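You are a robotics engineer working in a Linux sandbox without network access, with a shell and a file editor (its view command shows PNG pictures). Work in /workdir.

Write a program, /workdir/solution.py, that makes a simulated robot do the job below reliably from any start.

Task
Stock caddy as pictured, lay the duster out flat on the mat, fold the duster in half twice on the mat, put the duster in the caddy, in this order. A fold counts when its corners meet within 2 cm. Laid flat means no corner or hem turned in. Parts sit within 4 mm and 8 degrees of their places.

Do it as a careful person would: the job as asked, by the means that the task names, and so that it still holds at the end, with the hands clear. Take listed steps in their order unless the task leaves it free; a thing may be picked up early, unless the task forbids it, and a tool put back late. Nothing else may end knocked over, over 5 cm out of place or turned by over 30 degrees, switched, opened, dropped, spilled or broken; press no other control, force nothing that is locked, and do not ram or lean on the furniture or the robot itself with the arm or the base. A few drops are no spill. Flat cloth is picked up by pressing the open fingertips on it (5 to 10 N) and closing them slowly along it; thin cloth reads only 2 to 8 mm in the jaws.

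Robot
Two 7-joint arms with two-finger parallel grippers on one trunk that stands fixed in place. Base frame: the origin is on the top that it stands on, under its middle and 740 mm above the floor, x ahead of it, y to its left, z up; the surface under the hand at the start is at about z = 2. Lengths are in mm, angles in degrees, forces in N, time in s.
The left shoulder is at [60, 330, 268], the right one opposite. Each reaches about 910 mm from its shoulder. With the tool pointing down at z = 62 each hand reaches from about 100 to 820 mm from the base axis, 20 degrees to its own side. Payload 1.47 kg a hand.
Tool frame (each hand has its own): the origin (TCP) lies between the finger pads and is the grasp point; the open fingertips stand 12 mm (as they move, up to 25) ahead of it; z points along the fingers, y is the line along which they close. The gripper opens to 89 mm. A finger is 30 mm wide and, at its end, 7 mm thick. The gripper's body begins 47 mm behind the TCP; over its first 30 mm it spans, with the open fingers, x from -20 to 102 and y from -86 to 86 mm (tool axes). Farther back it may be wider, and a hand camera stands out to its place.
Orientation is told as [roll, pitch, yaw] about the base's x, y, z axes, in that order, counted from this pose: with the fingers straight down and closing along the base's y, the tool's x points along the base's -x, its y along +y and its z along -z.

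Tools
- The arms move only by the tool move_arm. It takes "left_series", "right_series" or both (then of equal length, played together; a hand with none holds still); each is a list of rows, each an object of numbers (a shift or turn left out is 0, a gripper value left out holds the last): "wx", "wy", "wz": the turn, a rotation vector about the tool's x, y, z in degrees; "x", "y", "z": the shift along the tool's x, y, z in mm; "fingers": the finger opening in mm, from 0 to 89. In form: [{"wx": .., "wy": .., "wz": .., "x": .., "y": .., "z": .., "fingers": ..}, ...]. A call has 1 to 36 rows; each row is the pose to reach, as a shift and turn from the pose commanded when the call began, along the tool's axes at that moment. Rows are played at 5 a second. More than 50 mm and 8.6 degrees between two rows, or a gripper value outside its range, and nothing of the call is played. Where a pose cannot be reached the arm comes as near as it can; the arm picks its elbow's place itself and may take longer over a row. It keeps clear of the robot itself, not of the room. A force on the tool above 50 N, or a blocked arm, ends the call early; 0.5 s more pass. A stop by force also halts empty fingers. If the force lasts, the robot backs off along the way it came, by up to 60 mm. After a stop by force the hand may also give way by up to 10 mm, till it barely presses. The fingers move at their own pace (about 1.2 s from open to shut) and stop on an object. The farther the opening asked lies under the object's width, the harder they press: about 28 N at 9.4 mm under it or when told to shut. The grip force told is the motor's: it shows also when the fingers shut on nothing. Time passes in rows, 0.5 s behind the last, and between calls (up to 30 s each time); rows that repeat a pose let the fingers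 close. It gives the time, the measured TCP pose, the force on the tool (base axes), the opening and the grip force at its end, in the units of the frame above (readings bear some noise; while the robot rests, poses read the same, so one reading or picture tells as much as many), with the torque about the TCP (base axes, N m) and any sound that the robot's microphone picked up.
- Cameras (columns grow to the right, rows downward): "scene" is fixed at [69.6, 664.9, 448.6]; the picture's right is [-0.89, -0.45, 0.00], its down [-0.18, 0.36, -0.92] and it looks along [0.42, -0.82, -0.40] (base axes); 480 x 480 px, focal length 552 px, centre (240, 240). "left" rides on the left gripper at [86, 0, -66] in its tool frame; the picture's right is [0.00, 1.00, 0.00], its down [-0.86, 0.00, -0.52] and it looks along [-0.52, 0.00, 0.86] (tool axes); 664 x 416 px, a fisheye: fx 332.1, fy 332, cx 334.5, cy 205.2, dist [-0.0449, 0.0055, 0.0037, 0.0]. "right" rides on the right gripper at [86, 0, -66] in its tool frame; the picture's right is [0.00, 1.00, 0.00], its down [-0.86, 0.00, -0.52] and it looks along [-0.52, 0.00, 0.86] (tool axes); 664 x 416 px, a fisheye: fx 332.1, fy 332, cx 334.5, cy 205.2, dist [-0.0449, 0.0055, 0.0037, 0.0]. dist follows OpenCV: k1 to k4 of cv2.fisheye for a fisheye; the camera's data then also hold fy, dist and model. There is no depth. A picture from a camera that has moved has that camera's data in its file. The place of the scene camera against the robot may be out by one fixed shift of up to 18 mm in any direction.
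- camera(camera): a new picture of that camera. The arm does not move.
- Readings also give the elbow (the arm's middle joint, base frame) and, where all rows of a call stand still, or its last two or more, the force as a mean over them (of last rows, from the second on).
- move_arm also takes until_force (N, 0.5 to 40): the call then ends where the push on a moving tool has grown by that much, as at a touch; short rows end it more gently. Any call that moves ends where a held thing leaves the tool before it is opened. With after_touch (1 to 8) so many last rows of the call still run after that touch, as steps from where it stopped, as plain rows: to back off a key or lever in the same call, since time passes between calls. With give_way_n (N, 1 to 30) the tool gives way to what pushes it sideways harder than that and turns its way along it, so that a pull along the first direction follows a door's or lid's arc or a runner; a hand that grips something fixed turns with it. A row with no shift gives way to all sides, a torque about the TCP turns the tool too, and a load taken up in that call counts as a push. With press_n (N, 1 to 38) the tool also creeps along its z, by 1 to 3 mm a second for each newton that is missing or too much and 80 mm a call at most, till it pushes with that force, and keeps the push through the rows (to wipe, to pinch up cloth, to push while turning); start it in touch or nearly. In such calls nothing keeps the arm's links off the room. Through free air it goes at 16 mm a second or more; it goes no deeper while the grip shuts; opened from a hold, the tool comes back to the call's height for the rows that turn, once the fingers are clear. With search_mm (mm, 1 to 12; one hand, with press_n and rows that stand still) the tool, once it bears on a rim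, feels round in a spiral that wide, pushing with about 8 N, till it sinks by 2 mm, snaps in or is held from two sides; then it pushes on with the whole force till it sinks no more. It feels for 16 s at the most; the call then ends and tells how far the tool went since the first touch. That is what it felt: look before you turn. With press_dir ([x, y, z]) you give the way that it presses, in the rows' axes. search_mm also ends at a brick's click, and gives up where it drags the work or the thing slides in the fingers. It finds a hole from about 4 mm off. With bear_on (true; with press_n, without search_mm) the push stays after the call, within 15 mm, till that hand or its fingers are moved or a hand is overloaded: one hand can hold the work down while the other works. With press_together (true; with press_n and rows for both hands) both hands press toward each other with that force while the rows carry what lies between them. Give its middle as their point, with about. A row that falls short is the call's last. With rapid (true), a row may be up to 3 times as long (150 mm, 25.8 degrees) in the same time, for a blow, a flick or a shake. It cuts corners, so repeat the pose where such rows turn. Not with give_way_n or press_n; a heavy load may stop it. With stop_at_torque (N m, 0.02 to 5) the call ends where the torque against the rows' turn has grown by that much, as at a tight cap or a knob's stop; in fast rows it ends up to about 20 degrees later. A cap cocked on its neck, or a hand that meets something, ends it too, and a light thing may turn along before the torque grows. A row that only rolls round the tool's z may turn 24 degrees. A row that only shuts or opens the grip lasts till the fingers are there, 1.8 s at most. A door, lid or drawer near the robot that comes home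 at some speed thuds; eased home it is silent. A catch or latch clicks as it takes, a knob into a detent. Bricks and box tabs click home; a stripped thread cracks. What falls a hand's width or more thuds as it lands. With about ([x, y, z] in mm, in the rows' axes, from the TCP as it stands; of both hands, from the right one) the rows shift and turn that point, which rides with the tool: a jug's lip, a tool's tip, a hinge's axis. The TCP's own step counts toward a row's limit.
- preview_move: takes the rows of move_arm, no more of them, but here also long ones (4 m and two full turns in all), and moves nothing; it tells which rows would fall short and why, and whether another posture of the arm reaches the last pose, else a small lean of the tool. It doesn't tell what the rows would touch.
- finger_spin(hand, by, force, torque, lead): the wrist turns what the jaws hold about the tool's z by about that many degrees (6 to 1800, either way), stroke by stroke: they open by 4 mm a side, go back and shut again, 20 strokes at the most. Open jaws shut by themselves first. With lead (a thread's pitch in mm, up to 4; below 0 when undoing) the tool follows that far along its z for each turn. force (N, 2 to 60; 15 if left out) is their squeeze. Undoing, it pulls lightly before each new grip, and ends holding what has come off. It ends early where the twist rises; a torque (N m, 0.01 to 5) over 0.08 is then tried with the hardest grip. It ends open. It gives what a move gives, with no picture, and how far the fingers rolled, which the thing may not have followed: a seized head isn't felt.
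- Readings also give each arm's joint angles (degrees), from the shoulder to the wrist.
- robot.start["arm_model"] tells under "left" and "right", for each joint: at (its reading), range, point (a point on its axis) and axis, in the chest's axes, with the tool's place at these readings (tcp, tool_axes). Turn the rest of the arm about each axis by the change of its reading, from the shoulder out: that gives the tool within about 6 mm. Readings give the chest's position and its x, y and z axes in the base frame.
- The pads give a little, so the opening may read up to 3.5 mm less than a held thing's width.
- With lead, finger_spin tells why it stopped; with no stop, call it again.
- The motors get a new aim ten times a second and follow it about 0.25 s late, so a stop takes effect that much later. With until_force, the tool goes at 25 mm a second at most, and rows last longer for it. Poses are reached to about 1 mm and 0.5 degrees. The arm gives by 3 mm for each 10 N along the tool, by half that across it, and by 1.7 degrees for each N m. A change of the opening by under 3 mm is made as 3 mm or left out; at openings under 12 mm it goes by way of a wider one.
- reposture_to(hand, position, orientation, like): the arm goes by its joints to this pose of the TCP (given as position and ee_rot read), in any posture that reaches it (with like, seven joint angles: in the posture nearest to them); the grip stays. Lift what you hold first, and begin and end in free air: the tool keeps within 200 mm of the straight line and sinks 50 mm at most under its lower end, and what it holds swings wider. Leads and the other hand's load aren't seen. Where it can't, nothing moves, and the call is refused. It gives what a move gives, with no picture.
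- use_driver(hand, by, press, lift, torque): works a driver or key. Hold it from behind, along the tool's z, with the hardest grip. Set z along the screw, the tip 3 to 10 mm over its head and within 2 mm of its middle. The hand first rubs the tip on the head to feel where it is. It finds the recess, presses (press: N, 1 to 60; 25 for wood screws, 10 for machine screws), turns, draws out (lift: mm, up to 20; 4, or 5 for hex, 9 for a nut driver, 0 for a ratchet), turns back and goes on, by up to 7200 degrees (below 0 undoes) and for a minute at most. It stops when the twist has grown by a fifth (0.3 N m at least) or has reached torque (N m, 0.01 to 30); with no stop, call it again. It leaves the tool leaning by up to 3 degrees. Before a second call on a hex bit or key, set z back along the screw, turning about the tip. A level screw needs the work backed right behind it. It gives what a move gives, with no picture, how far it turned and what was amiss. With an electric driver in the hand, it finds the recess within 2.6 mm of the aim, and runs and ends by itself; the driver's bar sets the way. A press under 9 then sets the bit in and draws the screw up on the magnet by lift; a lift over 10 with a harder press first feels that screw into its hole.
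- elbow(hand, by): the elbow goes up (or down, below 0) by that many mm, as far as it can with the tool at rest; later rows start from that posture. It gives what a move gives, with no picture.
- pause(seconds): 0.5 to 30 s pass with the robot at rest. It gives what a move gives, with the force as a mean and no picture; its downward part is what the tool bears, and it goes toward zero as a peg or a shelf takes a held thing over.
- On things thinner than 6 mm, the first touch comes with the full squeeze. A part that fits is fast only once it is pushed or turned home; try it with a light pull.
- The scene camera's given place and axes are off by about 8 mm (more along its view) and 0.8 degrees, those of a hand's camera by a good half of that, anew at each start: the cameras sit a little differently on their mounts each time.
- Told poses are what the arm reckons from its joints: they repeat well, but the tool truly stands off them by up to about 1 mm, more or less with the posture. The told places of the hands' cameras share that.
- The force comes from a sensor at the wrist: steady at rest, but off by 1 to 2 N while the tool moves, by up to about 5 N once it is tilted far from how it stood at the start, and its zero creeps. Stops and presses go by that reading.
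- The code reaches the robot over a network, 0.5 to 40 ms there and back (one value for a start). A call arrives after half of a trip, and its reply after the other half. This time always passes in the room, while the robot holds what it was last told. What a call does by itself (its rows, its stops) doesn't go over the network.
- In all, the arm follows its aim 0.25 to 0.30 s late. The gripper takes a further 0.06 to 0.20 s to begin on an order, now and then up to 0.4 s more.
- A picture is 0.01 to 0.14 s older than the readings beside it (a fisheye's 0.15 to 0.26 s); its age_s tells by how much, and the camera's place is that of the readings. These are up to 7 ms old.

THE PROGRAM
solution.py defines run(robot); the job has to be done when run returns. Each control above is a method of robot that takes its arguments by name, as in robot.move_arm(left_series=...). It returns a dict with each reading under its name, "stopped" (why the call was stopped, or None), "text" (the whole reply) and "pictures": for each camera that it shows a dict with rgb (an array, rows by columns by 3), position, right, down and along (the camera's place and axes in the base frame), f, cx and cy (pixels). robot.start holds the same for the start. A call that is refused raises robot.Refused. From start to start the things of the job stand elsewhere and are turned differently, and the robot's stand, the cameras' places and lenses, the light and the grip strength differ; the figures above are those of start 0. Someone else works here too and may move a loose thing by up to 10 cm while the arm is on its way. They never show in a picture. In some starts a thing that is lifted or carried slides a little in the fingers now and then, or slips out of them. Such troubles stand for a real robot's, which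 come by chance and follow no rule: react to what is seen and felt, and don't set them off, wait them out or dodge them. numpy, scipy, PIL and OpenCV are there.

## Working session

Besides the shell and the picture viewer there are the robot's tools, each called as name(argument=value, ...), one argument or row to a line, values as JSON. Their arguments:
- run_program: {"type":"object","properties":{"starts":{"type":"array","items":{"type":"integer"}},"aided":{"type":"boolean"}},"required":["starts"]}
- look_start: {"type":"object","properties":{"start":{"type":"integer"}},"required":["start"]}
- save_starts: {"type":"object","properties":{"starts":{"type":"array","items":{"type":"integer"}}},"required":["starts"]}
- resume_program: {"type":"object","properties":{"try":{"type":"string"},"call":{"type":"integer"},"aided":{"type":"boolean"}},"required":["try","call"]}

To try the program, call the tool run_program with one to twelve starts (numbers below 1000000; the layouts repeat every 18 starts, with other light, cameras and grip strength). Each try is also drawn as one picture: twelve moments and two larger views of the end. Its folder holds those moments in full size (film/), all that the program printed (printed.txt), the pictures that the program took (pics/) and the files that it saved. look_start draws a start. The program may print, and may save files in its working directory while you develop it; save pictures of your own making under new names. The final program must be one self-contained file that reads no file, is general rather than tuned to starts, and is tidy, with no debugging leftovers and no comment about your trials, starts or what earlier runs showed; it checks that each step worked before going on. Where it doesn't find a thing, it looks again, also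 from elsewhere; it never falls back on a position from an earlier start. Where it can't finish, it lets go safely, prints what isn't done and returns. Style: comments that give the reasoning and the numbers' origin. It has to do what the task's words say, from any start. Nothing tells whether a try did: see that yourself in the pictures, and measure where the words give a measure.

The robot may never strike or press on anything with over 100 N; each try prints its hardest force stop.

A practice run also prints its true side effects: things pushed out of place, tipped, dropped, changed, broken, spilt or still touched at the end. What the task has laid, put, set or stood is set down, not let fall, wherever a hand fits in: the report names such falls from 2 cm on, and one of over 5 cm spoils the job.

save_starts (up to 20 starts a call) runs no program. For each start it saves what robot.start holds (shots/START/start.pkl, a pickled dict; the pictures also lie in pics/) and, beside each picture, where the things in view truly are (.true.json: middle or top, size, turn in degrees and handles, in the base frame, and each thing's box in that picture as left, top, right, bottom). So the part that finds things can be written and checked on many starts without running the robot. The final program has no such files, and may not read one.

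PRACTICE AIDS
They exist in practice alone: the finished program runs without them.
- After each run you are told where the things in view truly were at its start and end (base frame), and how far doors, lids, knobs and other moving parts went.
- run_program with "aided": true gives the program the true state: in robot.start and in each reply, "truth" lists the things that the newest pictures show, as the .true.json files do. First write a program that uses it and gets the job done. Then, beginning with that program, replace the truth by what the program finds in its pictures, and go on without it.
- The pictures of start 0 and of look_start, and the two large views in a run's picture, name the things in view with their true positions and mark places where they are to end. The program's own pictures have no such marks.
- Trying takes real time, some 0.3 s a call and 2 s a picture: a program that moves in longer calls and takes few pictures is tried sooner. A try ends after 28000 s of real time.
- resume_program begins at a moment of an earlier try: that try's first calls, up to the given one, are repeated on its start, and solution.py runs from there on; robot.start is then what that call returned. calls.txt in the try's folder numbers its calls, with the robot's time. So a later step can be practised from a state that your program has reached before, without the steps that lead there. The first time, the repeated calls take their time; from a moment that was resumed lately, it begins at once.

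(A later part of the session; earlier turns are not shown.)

View /workdir/v/a.png

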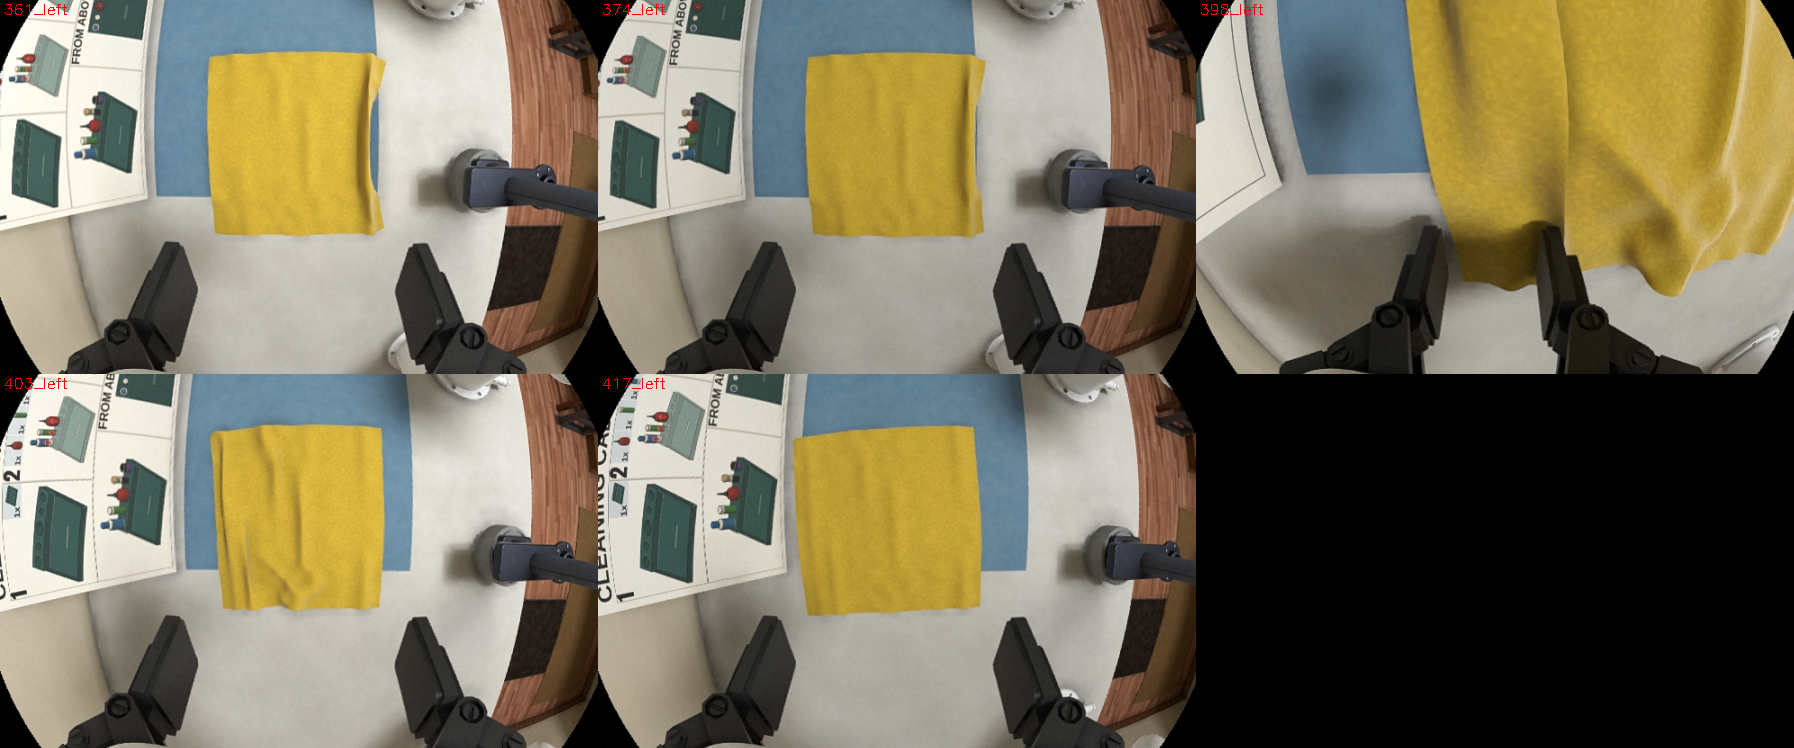

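```bash
cd /workdir; ls -t dev/c*.py dev/e*.py | head -8; tail -n 40 dev/c19.py dev/c20.py dev/c21.py | cut -c1-220; cat dev/p2_view.py
```

```text
dev/e6.py
dev/c21.py
dev/c20.py
dev/c19.py
dev/c18.py
dev/c17.py
dev/c16.py
dev/c15.py
==> dev/c19.py <==
def pw(a,tag):
    o=own(a); log(tag,'t %.0f'%a.reading['t'],o.astype(int).tolist(),'AB %.0f DC %.0f AD %.0f BC %.0f AC %.0f BD %.0f'%tuple(dist(o[i],o[j]) for i,j in ((0,3),(1,2),(0,1),(3,2),(0,2),(3,1))),'top',truth(a,'duster')['top_
def run(robot):
    b=resumed(robot); a=b.arms; f=Spreader(b); h='right'
    p=camera_pose((165,-15,130),-22,-18)
    b.travel('left',p,250)
    if not f.pinch({h:Pose([400,-120,SHUT_Z-4],-180)},70): b.look(h); return
    P=a.aim[h]
    a.call('pause',seconds=2); pw(a,'wait')
    a.set_fingers([h],16); pw(a,'16'); a.set_fingers([h],0); pw(a,'regrip'); b.look('left')
    a.set_fingers([h],24); pw(a,'24'); a.go(h,P.moved(UP*8)); a.set_fingers([h],0); pw(a,'regrip higher'); b.look('left')
    a.set_fingers([h],24); a.go(h,P.moved([-25,0,1])); a.set_fingers([h],0); pw(a,'regrip nearer edge'); b.look('left')
    a.set_fingers([h],24); a.go(h,leant(P.moved([-10,0,4]),[0,1],25)); a.set_fingers([h],0); pw(a,'regrip leant'); b.look('left')
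    f.carry({h:a.aim[h].moved(UP*50)},step=15); pw(a,'lift'); b.look('left')
    a.set_fingers([h],13); pw(a,'13'); a.set_fingers([h],0); pw(a,'regrip air'); b.look('left')

==> dev/c20.py <==
def run(robot):
    b=resumed(robot); a=b.arms; f=Spreader(b); h='right'
    p=camera_pose((165,-15,130),-22,-18)
    b.travel('left',p,250)
    X=390; Y=-109
    if not f.pinch({h:Pose([X,Y,SHUT_Z],-180)},48): b.look(h); return
    P=a.aim[h]
    b.look('left')
    f.carry({h:Pose([X,Y,90],-180)},step=15); pw(a,'lift'); b.look('left')
    if own(a)[0][1]<-235: return
    b.park('left')
    f.carry({h:Pose([X,Y,185],-180)},step=15); pw(a,'top'); a.call('camera',camera='scene')
    f.carry(*({h:Pose([X-40,y,z],-180)} for y,z in ((-50,185),(-75,150),(-180,52),(-205,40))),step=20); pw(a,'down'); b.look(h)
    a.set_fingers([h],25); pw(a,'opened')
    a.go(h,a.aim[h].at_z(130)); pw(a,'up'); a.call('camera',camera='scene')
    f.look(h,(370,-150),250)

==> dev/c21.py <==
def run(robot):
    b=resumed(robot); a=b.arms; f=Spreader(b); h='right'
    pw(a,'start')
    b.travel('left',camera_pose((130,-90,110),-25,-18),250); b.look('left')
    P=a.aim[h]
    a.go(h,leant(P.moved([0,-3,-4]),[0,-1],35),step=10); pw(a,'bent'); b.look('left')
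    a.set_fingers([h],30); pw(a,'opened')
    a.go(h,a.aim[h].moved(-40*a.aim[h].axes[:,2]),P.at_z(130)); pw(a,'up'); b.look('left')
    a.go(h,P.moved([0,0,0]).at_z(37),fingers=45); pw(a,'down'); b.look('left')
    a.call('move_arm',right_series=[{'fingers':float(v),'z':0.01*k} for k,v in enumerate([39,33,27,21,15,9,0,0,0])]); pw(a,'shut'); b.look('left')
    f.carry({h:P.moved([0,40,90])},step=15); pw(a,'lift'); b.look('left')
    b.park('left')
    X=256; Y=-483
    f.carry({h:Pose([330,-130,215],-180)},{h:Pose([X,Y+108,215],-180)},step=25); pw(a,'over'); a.call('camera',camera='scene')
    f.carry(*({h:Pose([X,Y+y,z],-180)} for y,z in ((100,175),(80,150),(-30,52),(-55,40))),step=20); pw(a,'down'); b.look(h)
    a.set_fingers([h],25); pw(a,'opened')
    a.go(h,a.aim[h].at_z(180)); pw(a,'up'); a.call('camera',camera='scene')
    f.look(h,(290,-483),250)
# ---------------------------------------------------------------------------------------------
# Pictures
# ---------------------------------------------------------------------------------------------

class View:
    """A picture from a hand's fisheye camera.

    `mount` is how that camera sits off its told place: a shift and a turn in its own axes.
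    The array is shared by all views of the hand, so a calibration corrects earlier views too.
    """

    def __init__(self, picture, mount, opening=OPEN):
        self.data = picture
        self.mount = mount
        self.told_axes = Rotation.from_matrix(
            np.column_stack([picture[k] for k in ("right", "down", "along")])).as_matrix()
        self.rgb = self.balanced(picture["rgb"])
        self.hue, self.sat, self.val = cv2.split(
            cv2.cvtColor(cv2.GaussianBlur(self.rgb, (0, 0), 0.8), cv2.COLOR_RGB2HSV))
        self.usable = self.usable_pixels(opening)

    @staticmethod
    def balanced(rgb):
        """Take out cast and exposure: the table, the largest pale area, becomes a grey of 0.7."""
        rgb = rgb.astype(np.float32)
        sample = cv2.blur(rgb, (5, 5))[::4, ::4].reshape(-1, 3)
        sample = sample[sample.max(1) > 0.55 * np.percentile(sample.max(1), 95)]
        spread = np.ptp(sample, axis=1) / sample.max(1)
        pale = sample[spread <= max(0.22, np.percentile(spread, 5))]
        spread = np.ptp(pale, axis=1) / pale.max(1)
        return rgb * (0.7 / np.median(pale[spread <= np.percentile(spread, 60)], axis=0)).astype(np.float32)

    def usable_pixels(self, opening):
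        """All but the dark rim of the lens and the hand's own fingers."""
        rows, columns = self.val.shape
        v, u = np.mgrid[:rows, :columns]
        usable = (np.hypot(u - self.data["cx"], v - self.data["cy"]) < 1.02 * self.data["f"]).astype(np.uint8)
        to_camera = turn([0.0, CAMERA_TILT, 0.0]).T @ turn([0.0, 0.0, 90.0])
        for side in (-1, 1):
            # The finger, and behind it its linkage, as boxes 3 mm larger than life.
            tip = tip_reach(opening)
            for out, front, back in ((13, tip + 3, tip - 45), (45, tip - 32, -60)):
                box = np.array([[x, side * (opening / 2 + y), z] for x in (-18, 0, 18)
                                for y in (-4, out) for z in (front, back)])
                outline = self.pixels((box - CAMERA_AT) @ to_camera - self.mount[:3])
                cv2.fillConvexPoly(usable, cv2.convexHull(outline.astype(np.int32)), 0)
        usable[-12:] = 0
        return usable > 0

    @property
    def axes(self):
        return self.told_axes @ turn(self.mount[3:])

    @property
    def position(self):
        return self.data["position"] + self.told_axes @ self.mount[:3]

    def bend(self, angle):
        """OpenCV's fisheye model: the picture's radius, in focal lengths, for a ray's angle."""
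        return angle * np.polyval([*self.data["dist"][::-1], 1.0], angle ** 2)

    def pixels(self, local):
        side = np.hypot(local[..., 0], local[..., 1]) + 1e-9
        scale = self.bend(np.minimum(np.arctan2(side, local[..., 2]), 1.5)) / side
        return (local[..., :2] * scale[..., None] * [self.data["f"], self.data["fy"]]
                + [self.data["cx"], self.data["cy"]])

    def project(self, points):
        return self.pixels((np.asarray(points, float) - self.position) @ self.axes)

    def rays(self, pixels):
        flat = (np.asarray(pixels, float) - [self.data["cx"], self.data["cy"]]) / [self.data["f"], self.data["fy"]]
        angles = np.linspace(0, 1.5, 600)
        angle = np.interp(np.linalg.norm(flat, axis=-1), self.bend(angles), angles)[..., None]
        return np.concatenate([unit(flat) * np.sin(angle), np.cos(angle)], -1) @ self.axes.T

    def on_level(self, pixels, z):
        """Where the pixels' rays meet the level plane at height z."""
        rays, eye = self.rays(pixels), self.position
        return eye[:2] + rays[..., :2] * ((eye[2] - z) / np.maximum(-rays[..., 2], 1e-3))[..., None]

    def sample(self, image, points):
        """The image's values at points in space; 0 outside it."""
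        pixels = self.project(points).astype(np.float32)
        grid = pixels.reshape(-1, pixels.shape[-2], 2)
        values = cv2.remap(np.asarray(image, np.float32), grid, None, cv2.INTER_LINEAR)
        return values.reshape(pixels.shape[:-1] + np.shape(image)[2:])

    def sees(self, points):
        return self.sample(self.usable, points) > 0.99

    def colour(self, hue, sat=(0.0, 1.0), val=(0.0, 9.0)):
        """The mask of the pixels within these ranges; a range of hues may run past 360."""
        return (((self.hue - hue[0]) % 360 <= hue[1] - hue[0]) & (self.sat >= sat[0]) & (self.sat <= sat[1])
                & (self.val >= val[0]) & (self.val <= val[1]) & self.usable)

    def edges(self, image, points, outward, reach):
        """Where `image` rises most steeply within `reach` of each point, going outward.

        Gives those places, and the rise over two pixels there (0 where it can't be seen).
        """
        pixel = dist(self.position, points.mean(0)) / self.data["f"]
        steps = np.arange(-reach - 2 * pixel, reach + 2.1 * pixel, pixel / 2)
        lines = points[:, None] + steps[:, None] * outward[:, None]
        slope = 4 * ndimage.gaussian_filter1d(self.sample(image, lines), 2.0, axis=1, order=1, mode="nearest")
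        best = 3 + slope[:, 3:-3].argmax(1)
        before, peak, after = (slope[np.arange(len(best)), best + k] for k in (-1, 0, 1))
        fine = np.clip(0.5 * (before - after) / np.minimum(before - 2 * peak + after, -1e-9), -1, 1)
        found = points + (steps[best] + fine * pixel / 2)[:, None] * outward
        return found, np.where(self.sees(lines).all(1) & (peak >= before) & (peak >= after), peak, 0.0)


class Grid:
    """A map of a level rectangle: rows run along x, columns along y."""

    def __init__(self, low, high, cell):
        self.low, self.cell = np.array(low, float), cell
        self.points = np.stack(np.meshgrid(*(np.arange(a, b, cell) for a, b in zip(low, high)), indexing="ij"), -1)

    def draw(self, view, image, z):
        return view.sample(image, at_height(self.points, z))

    def place(self, cells):
        return self.low + self.cell * np.asarray(cells, float)

    def cells(self, points):
        return (np.asarray(points, float)[..., :2] - self.low) / self.cell

    def read(self, image, points):
        cells = np.moveaxis(self.cells(points), -1, 0)
        return ndimage.map_coordinates(np.asarray(image, np.float32), cells, order=1)

    def outline(self, mask):
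        """The outline of the mask's largest patch, as points."""
        contours = cv2.findContours(mask.astype(np.uint8), cv2.RETR_EXTERNAL, cv2.CHAIN_APPROX_NONE)[0]
        return self.place(max(contours, key=cv2.contourArea)[:, 0, ::-1])


def patches(mask, least):
    """The mask's connected patches of at least so many cells, largest first."""
    labels, count = ndimage.label(mask)
    sizes = np.bincount(labels.ravel(), minlength=count + 1)[1:]
    return [labels == k + 1 for k in np.argsort(-sizes) if sizes[k] >= least]


class Frame(namedtuple("Frame", "x y angle")):
    """Where a thing lies on the table: its own x points away from the robot, its y to the left."""

    def world(self, local):
        local = np.asarray(local, float)
        along = bearing(self.angle)
        return np.array([self.x, self.y]) + local[..., :1] * along + local[..., 1:2] * leftward(along)

    def local(self, points):
        offset = np.asarray(points, float)[..., :2] - [self.x, self.y]
        along = bearing(self.angle)
        return np.stack([offset @ along, offset @ leftward(along)], -1)
```

```bash
cd /workdir; cat dev/t8.py dev/t9.py dev/lib.py; sed -n 1,40p dev/p3_fix.py; ls runs | tr '\n' ' '
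```

```text
# offline planning on saved pictures
import sys; sys.path.insert(0,'dev')
from t5 import *
import time
class R:
    def __init__(s,st): s.start=pickle.load(open(f'shots/{st}/start.pkl','rb'))
MATS={k:v for v,ks in {(347,-150):(0,7,10,11,14,15,17),(347,-250):(1,4,5,6,12,13,16),(297,-200):(2,3),(297,-250):(8,),(247,-200):(9,)}.items() for k in ks}
ims=[]
for f in sys.argv[1:]:
    st=int(f.split('start')[1].split('/')[0]); b=Bench(R(st%18)); b.leaflet=(-240,212); b.mat=Frame(*MATS[st%18],0)
    im,_,s,P=draw(f if f.endswith('png') else 'runs/'+f+'.png',200); sp=Opener(b); sp.tail=np.array([-1.,0]) if s.share>.27 else None
    t=time.time()
    if s.share>.27:
        pl=sp.best(sp.pair_plans(s)); print(f,pl,'%.1fs'%(time.time()-t))
        if pl:
            for h,p in pl[0].touching().items(): cv2.circle(im,P(p.position[:2]),8,(0,160,0) if h=='left' else (200,0,200),2)
    else:
        pl=sp.best(sp.trail_plans(s)); print(f,pl and pl()[0],'%.1fs'%(time.time()-t))
        for h,p in pl()[0].items(): cv2.circle(im,P(p.position[:2]),8,(0,160,0) if h=='left' else (200,0,200),2)
    ims.append(im)
save('v/a.png',ims,4)
# maps of the duster looks after stocking, one row a run
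import sys; sys.path.insert(0,'dev')
from t5 import *
N=int(os.environ.get('N',6)); SC=float(os.environ.get('SC',0.72)); ims=[]
for R in sys.argv[1:]:
    row=[]
    for f in sorted(glob.glob(R+'/pics/*.png'))[::-1]:
        if 'scene' in f or len(row)>=N: continue
        c=json.load(open(f[:-4]+'.json'))
        if c['along'][2]>-0.93: break
        try: row.append(draw(f,200)[0])
        except Exception: pass
    row=row[::-1]; ims+=row+[np.zeros((400,400,3),np.uint8)]*(N-len(row))
save('v/a.png',[cv2.resize(i,None,fx=SC,fy=SC,interpolation=cv2.INTER_AREA) for i in ims],N)
import glob,json,sys,os
_d=os.path.dirname(os.path.abspath(__file__))
for _f in sorted(glob.glob(_d+'/[pq][0-9]_*.py')): exec(compile(open(_f).read(),_f,'exec'))
def loadpic(png):
    c=json.load(open(png[:-4]+'.json')); c['rgb']=cv2.imread(png)[:,:,::-1].copy()
    for k in('position','right','down','along'): c[k]=np.array(c[k],float)
    return c
def u8(im): return (np.clip(im,0,1)*255).astype(np.uint8)
def save(name,ims,nc=2):
    H=max(i.shape[0] for i in ims); W=max(i.shape[1] for i in ims)
    M=np.zeros((H*-(-len(ims)//nc),W*nc,3),np.uint8)
    for k,i in enumerate(ims): M[k//nc*H:k//nc*H+i.shape[0],k%nc*W:k%nc*W+i.shape[1]]=i
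    cv2.imwrite(name,M[:,:,::-1])
np.set_printoptions(precision=2,suppress=True,linewidth=200)
def log(*a): print(*a)
MOUNTS={'left':np.array([4.2,-1.46,1.71,-.18,.27,.17]),'right':np.array([7.41,3.21,3.9,-.55,-.43,.15])}
def topdown(png,c,half=220,cell=0.8,z=3,mount=None):
    v=View(loadpic(png),MOUNTS['left' if 'left' in png else 'right'] if mount is None else mount)
    g=Grid(np.array(c[:2])-half,np.array(c[:2])+half,cell)
    return u8(g.draw(v,v.rgb,z)).copy(),g,v
# ---------------------------------------------------------------------------------------------
# The mat, the caddy and the cameras' mounts
# ---------------------------------------------------------------------------------------------

TABLE = Grid((-100, -900), (900, 700), 3.0)
MAT_SIZE = np.array([346.0, 356.0])
MAT_Z = 2.0
# The caddy, about the middle of its row of holes. Its dimensions were measured in pictures.
CADDY_TOP = 30.0
CADDY_FLOOR = 4.0
HOLE_Y = np.array([90.0, 46.0, -3.0, -50.5, -91.0])
HOLE_RADIUS = np.array([16.75, 12.75, 21.75, 11.75, 14.75])
CADDY_SIZE, CADDY_MIDDLE = np.array([256.0, 226.0]), np.array([-97.0, 0.0])
TRAY_SIZE, TRAY_MIDDLE = np.array([188.0, 216.0]), np.array([-126.0, 0.0])


def mat_mask(view):
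    return view.colour((190, 230), sat=(0.22, 0.75), val=(0.2, 1.1))


def caddy_mask(view):
    return view.colour((150, 195), sat=(0.18, 1.0), val=(0.03, 0.7))


def find_mat(view):
    """The mat as the large blue patch of the right size, or None."""
    for patch in patches(TABLE.draw(view, mat_mask(view), MAT_Z) > 0.5, 0.6 * MAT_SIZE.prod() / TABLE.cell ** 2):
        patch = ndimage.binary_opening(patch, iterations=4)
        centre, size, angle = cv2.minAreaRect(TABLE.outline(patch).astype(np.float32))
        if np.abs(np.array(size) - MAT_SIZE.mean()).max() < 30:
            return Frame(*centre, wrap(angle, period=90))
    return None


def mat_rim(view, mat, reach):
    """Pixels on the mat's rim."""
    spread = np.linspace(-0.45, 0.45, 30)[:, None]
    sides = [np.array(s, float) for s in ((1, 0), (0, 1), (-1, 0), (0, -1))]
    local = np.vstack([(side / 2 + spread * leftward(side)) * MAT_SIZE for side in sides])
    outward = at_height(Frame(0, 0, mat.angle).world(np.repeat(sides, len(spread), 0)), 0.0)
002_start1 003_start0 004_start0 005_start0 005_start1 005_start9 006_start0 006_start1 006_start12 006_start2 006_start3 006_start4 006_start8 006_start9 007_start0 008_start0 008_start4 009_start0 010_start0 011_start0 012_start0 013_start0 014_start0 015_start0 016_start0 017_start0 018_start0 019_start0 020_start0 021_start0 022_start0 023_start0 024_start0 025_start0 026_start0 027_start0 028_start0 029_start0 030_start0 031_start0 032_start0 033_start0 034_start0 035_start0 036_start0 037_start0 038_start0 039_start0 040_start0 041_start0 042_start0 043_start0 044_start1 044_start9 045_start1 046_start9 047_start2 047_start4 047_start7 047_start8 048_start2 048_start4 048_start7 048_start8 049_start10 049_start11 049_start12 049_start3 049_start4 049_start5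 049_start6 049_start9 050_start5 051_start11 052_start11 053_start11 
```

```bash
cd /workdir; python3 dev/t9.py runs/049_start{3,5,6,9,10,11,12}; for s in 5 6; do grep -A200 STOCKED runs/049_start$s/log.txt | grep -v "level\|squared\|   \[" | cut -c1-200; done
```

```text
[ 593] STOCKED 413.8
[ 606] LOOK 0.22 t 424 [[237,144,1],[235,60,25],[74,38,2],[86,127,4]] AB 152 DC 164 AD 87 BC 90 AC 194 BD 165 top 53 0.24 open 88.9 46.0
[ 606] TRAIL [{'left': ([219, 120, 28], 215)}, {'left': ([560, 70, 33], 180)}]
[ 652] pinched [3.4] t 444 [[258,131,1],[244,71,13],[71,34,3],[85,126,1]] AB 173 DC 177 AD 63 BC 93 AC 211 BD 169 top 53 0.24 open 2.7 46.0
[ 675] hanging t 448 [[208,58,347],[178,13,360],[117,19,152],[203,145,198]] AB 173 DC 217 AD 56 BC 159 AC 219 BD 210 top 393 0.13 open 2.3 46.0
[ 698] released t 454 [[595,39,1],[505,-30,1],[298,20,4],[465,162,2]] AB 179 DC 213 AD 113 BC 219 AC 298 BD 196 top 38 0.47 open 39.5 46.0
[ 709] LOOK 0.44 t 460 [[595,39,1],[505,-30,1],[298,20,4],[465,162,2]] AB 179 DC 213 AD 113 BC 219 AC 298 BD 196 top 40 0.47 open 88.9 46.0
[ 709] PAIR way -1 span 155 splay 16 {'left': ([435, 134], 223, 'B40'), 'right': ([328, 42], 248, 'C37')}
[ 789] pinched [0.0, 7.6] t 499 [[592,59,1],[506,-28,1],[315,14,4],[454,172,6]] AB 178 DC 196 AD 122 BC 210 AC 281 BD 207 top 35 0.48 open 0.0 7.2
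[ 794] released t 500 [[601,56,1],[506,-32,1],[315,14,4],[464,163,6]] AB 174 DC 196 AD 129 BC 211 AC 289 BD 200 top 37 0.49 open 39.9 7.2
[ 850] pinched [3.0] t 518 [[591,74,1],[514,-21,1],[310,13,8],[445,173,9]] AB 177 DC 207 AD 122 BC 209 AC 288 BD 206 top 35 0.46 open 2.7 0.8
[ 862] TROUBLE left and right hand did not arrive: stopped in row 10 (right hand): the held thing left the tool; the commanded pose is now the measured one
[ 903] LOOK 0.26 t 536 [[456,197,13],[437,71,1],[536,55,1],[502,94,7]] AB 113 DC 100 AD 128 BC 52 AC 163 BD 69 top 45 0.28 open 88.9 39.9
[ 903] TRAIL [{'left': ([595, 134, 28], 195)}, {'left': ([560, 70, 33], 180)}]
[ 967] pinched [6.1] t 556 [[460,203,12],[437,71,1],[534,54,1],[501,107,12]] AB 104 DC 98 AD 134 BC 63 AC 167 BD 74 top 52 0.27 open 2.3 39.9
[ 992] hanging t 562 [[142,47,199],[194,42,147],[96,77,263],[144,99,307]] AB 120 DC 156 AD 74 BC 69 AC 84 BD 177 top 412 0.13 open 2.3 39.9
[1019] released t 568 [[406,54,28],[369,51,1],[421,2,4],[474,68,23]] AB 70 DC 72 AD 46 BC 87 AC 59 BD 109 top 40 0.31 open 40.3 39.9
[1027] LOOK 0.28 t 574 [[405,54,29],[369,51,1],[421,4,5],[474,69,22]] AB 71 DC 70 AD 46 BC 86 AC 58 BD 109 top 45 0.31 open 88.9 39.9
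[1028] PAIR way -1 span 128 splay 16 {'left': ([436, 127], 53, ''), 'right': ([442, 9], 125, 'C22 A58')}
[1117] pinched [2.3, 2.7] t 608 [[402,62,32],[372,58,9],[426,14,1],[464,69,15]] AB 65 DC 70 AD 38 BC 68 AC 62 BD 93 top 48 0.26 open 2.3 2.7
[1162]   taut 128 + 125 of 226 tension 0.9 (0.5) True
[1162] hanging t 618 [[298,142,284],[351,81,211],[332,-98,319],[336,9,313]] AB 141 DC 210 AD 109 BC 107 AC 245 BD 126 top 348 0.2 open 2.3 2.7
[1162]   lay [{'l': [621, 213, 358], 'r': [621, -22, 358]}, {'l': [290, 213, 33], 'r': [290, -22, 33]}]
[1220] laid t 627 [[303,219,1],[398,158,7],[278,-17,1],[279,85,9]] AB 136 DC 212 AD 113 BC 102 AC 237 BD 140 top 33 0.29 open 2.3 3.0
[1226] released t 629 [[298,209,3],[398,153,7],[289,-49,1],[280,75,8]] AB 135 DC 230 AD 115 BC 125 AC 258 BD 141 top 36 0.3 open 40.3 39.9
[1239] LOOK 0.28 t 638 [[294,206,1],[399,152,7],[291,-47,9],[280,74,9]] AB 133 DC 226 AD 118 BC 121 AC 253 BD 142 top 36 0.3 open 88.9 39.9
[1239] PAIR way -1 span 178 splay 0 {'left': ([297, 187], 277, 'A18'), 'right': ([319, 10], 97, '')}
[1332] pinched [2.7, 3.0] t 669 [[246,196,10],[404,152,7],[288,-33,12],[280,76,1]] AB 125 DC 218 AD 164 BC 110 AC 233 BD 146 top 37 0.29 open 1.5 3.0
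[1341] released t 671 [[226,180,11],[405,149,7],[288,-32,12],[281,77,3]] AB 117 DC 216 AD 182 BC 110 AC 221 BD 143 top 32 0.3 open 39.5 3.0
[1443] pinched [6.8] t 692 [[270,206,16],[403,149,7],[287,-33,13],[280,77,1]] AB 130 DC 216 AD 145 BC 111 AC 240 BD 143 top 33 0.28 open 3.4 3.0
[1482]   taut 164 + 29 of 176 tension 1.4 (0.0) True
[1482] hanging t 699 [[332,140,279],[341,87,213],[311,-111,329],[320,5,281]] AB 136 DC 231 AD 85 BC 126 AC 257 BD 109 top 351 0.15 open 3.4 3.0
[1483]   lay [{'l': [621, 190, 358], 'r': [621, 0, 358]}, {'l': [290, 190, 33], 'r': [290, 0, 33]}]
[1535] laid t 708 [[317,213,14],[406,166,4],[302,-26,1],[341,86,6]] AB 129 DC 218 AD 101 BC 119 AC 240 BD 103 top 29 0.31 open 3.4 3.0
[1541] released t 710 [[327,214,8],[414,170,4],[307,-27,1],[344,90,1]] AB 125 DC 224 AD 98 BC 123 AC 242 BD 106 top 34 0.32 open 39.5 39.9
[1554] LOOK 0.33 t 719 [[326,215,7],[414,170,5],[307,-26,1],[344,90,1]] AB 126 DC 223 AD 99 BC 122 AC 242 BD 106 top 40 0.35 open 88.9 39.9
[ 324] STOCKED 222.5
[ 335] LOOK 0.23 t 233 [[316,124,1],[269,53,9],[122,28,1],[140,141,4]] AB 177 DC 149 AD 86 BC 114 AC 216 BD 156 top 51 0.25 open 88.9 46.0
[ 335] TRAIL [{'left': ([283, 129, 28], 211)}, {'left': ([560, 70, 33], 180)}]
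[ 388] pinched [6.1] t 255 [[310,132,1],[272,59,2],[122,27,1],[139,140,4]] AB 171 DC 153 AD 82 BC 114 AC 215 BD 156 top 51 0.24 open 2.7 46.0
[ 412] hanging t 260 [[199,53,326],[142,21,341],[137,47,169],[87,134,273]] AB 148 DC 174 AD 67 BC 145 AC 169 BD 143 top 400 0.13 open 2.7 46.0
[ 438] released t 266 [[579,43,1],[450,29,1],[298,56,3],[379,143,21]] AB 224 DC 154 AD 130 BC 120 AC 281 BD 136 top 31 0.34 open 39.5 46.0
[ 446] LOOK 0.32 t 271 [[581,45,2],[450,29,1],[298,56,3],[379,143,21]] AB 225 DC 154 AD 132 BC 120 AC 283 BD 136 top 32 0.34 open 88.5 46.0
[ 446] PAIR way 1 span 225 splay 8 {'left': ([546, 67], 177, 'A41'), 'right': ([344, 55], 183, 'C46')}
[ 533] pinched [6.8, 1.9] t 310 [[568,51,9],[451,29,1],[316,54,24],[381,140,24]] AB 208 DC 139 AD 119 BC 108 AC 252 BD 133 top 34 0.29 open 6.1 1.9
[ 572]   taut 219 + 47 of 129 tension 1.9 (0.0) True
[ 572] hanging t 318 [[356,175,352],[362,97,248],[339,-131,353],[312,14,261]] AB 190 DC 252 AD 130 BC 174 AC 306 BD 98 top 361 0.2 open 3.0 1.9
[ 572]   lay [{'l': [224, -93, 358], 'r': [224, -348, 358]}, {'l': [485, -93, 33], 'r': [485, -348, 33]}]
[ 618] laid t 327 [[503,-67,28],[413,-137,2],[494,-365,11],[394,-222,3]] AB 191 DC 242 AD 117 BC 175 AC 299 BD 87 top 43 0.28 open 3.0 1.9
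[ 625] released t 329 [[484,-55,22],[412,-140,2],[474,-377,25],[391,-221,3]] AB 191 DC 246 AD 113 BC 178 AC 322 BD 84 top 38 0.28 open 40.3 39.9
[ 638] LOOK 0.27 t 338 [[480,-63,10],[411,-156,2],[483,-397,24],[391,-245,3]] AB 203 DC 252 AD 116 BC 179 AC 334 BD 91 top 34 0.3 open 88.9 39.9
[ 638] TRAIL [{'right': ([472, -330, 28], -265)}, {'right': ([560, 70, 33], -180)}]
[ 706] pinched [6.1] t 367 [[477,-66,9],[412,-159,2],[463,-393,30],[401,-264,2]] AB 212 DC 241 AD 114 BC 146 AC 328 BD 106 top 34 0.27 open 88.9 5.3
[ 736] hanging t 373 [[127,48,156],[168,29,236],[243,65,367],[183,7,350]] AB 206 DC 155 AD 92 BC 85 AC 241 BD 117 top 408 0.11 open 88.9 3.4
[ 763] released t 380 [[313,72,4],[419,29,1],[621,58,16],[489,-6,1]] AB 193 DC 205 AD 114 BC 147 AC 309 BD 78 top 32 0.28 open 88.9 39.5
[ 775] LOOK 0.24 t 389 [[312,72,4],[419,29,1],[621,60,13],[487,-7,1]] AB 192 DC 205 AD 115 BC 150 AC 309 BD 77 top 32 0.27 open 88.9 39.5
[ 775] TRAIL [{'left': ([542, 63, 28], 183)}, {'left': ([560, 70, 33], 180)}]
[ 836] pinched [6.5] t 410 [[313,73,4],[419,27,1],[622,75,15],[496,-3,1]] AB 198 DC 209 AD 116 BC 149 AC 309 BD 83 top 31 0.25 open 6.1 39.5
[ 860] hanging t 417 [[130,44,178],[162,41,244],[257,88,362],[149,43,334]] AB 157 DC 159 AD 73 BC 120 AC 228 BD 91 top 400 0.12 open 6.1 39.5
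[ 886] released t 423 [[329,49,5],[424,48,1],[640,89,9],[483,40,1]] AB 154 DC 220 AD 95 BC 165 AC 314 BD 60 top 33 0.26 open 39.9 39.5
[ 895] LOOK 0.22 t 428 [[329,49,5],[424,48,1],[640,88,9],[483,40,1]] AB 154 DC 220 AD 95 BC 164 AC 313 BD 60 top 33 0.26 open 88.9 39.5
[ 895] TRAIL [{'left': ([566, 74, 28], 185)}, {'left': ([560, 70, 33], 180)}]
[ 966] pinched [6.1] t 450 [[330,49,5],[425,48,1],[639,87,26],[482,39,1]] AB 152 DC 219 AD 95 BC 166 AC 312 BD 58 top 32 0.24 open 5.7 39.5
[ 988] hanging t 456 [[135,46,178],[159,47,246],[258,78,371],[167,31,340]] AB 166 DC 162 AD 72 BC 107 AC 231 BD 96 top 401 0.12 open 5.3 39.5
[1013] released t 462 [[323,48,5],[416,46,1],[633,94,16],[477,30,1]] AB 155 DC 223 AD 93 BC 169 AC 314 BD 63 top 33 0.26 open 40.3 39.5
[1021] LOOK 0.22 t 468 [[323,48,5],[416,46,1],[632,95,16],[476,30,1]] AB 154 DC 222 AD 93 BC 170 AC 313 BD 62 top 34 0.26 open 88.9 39.5
```

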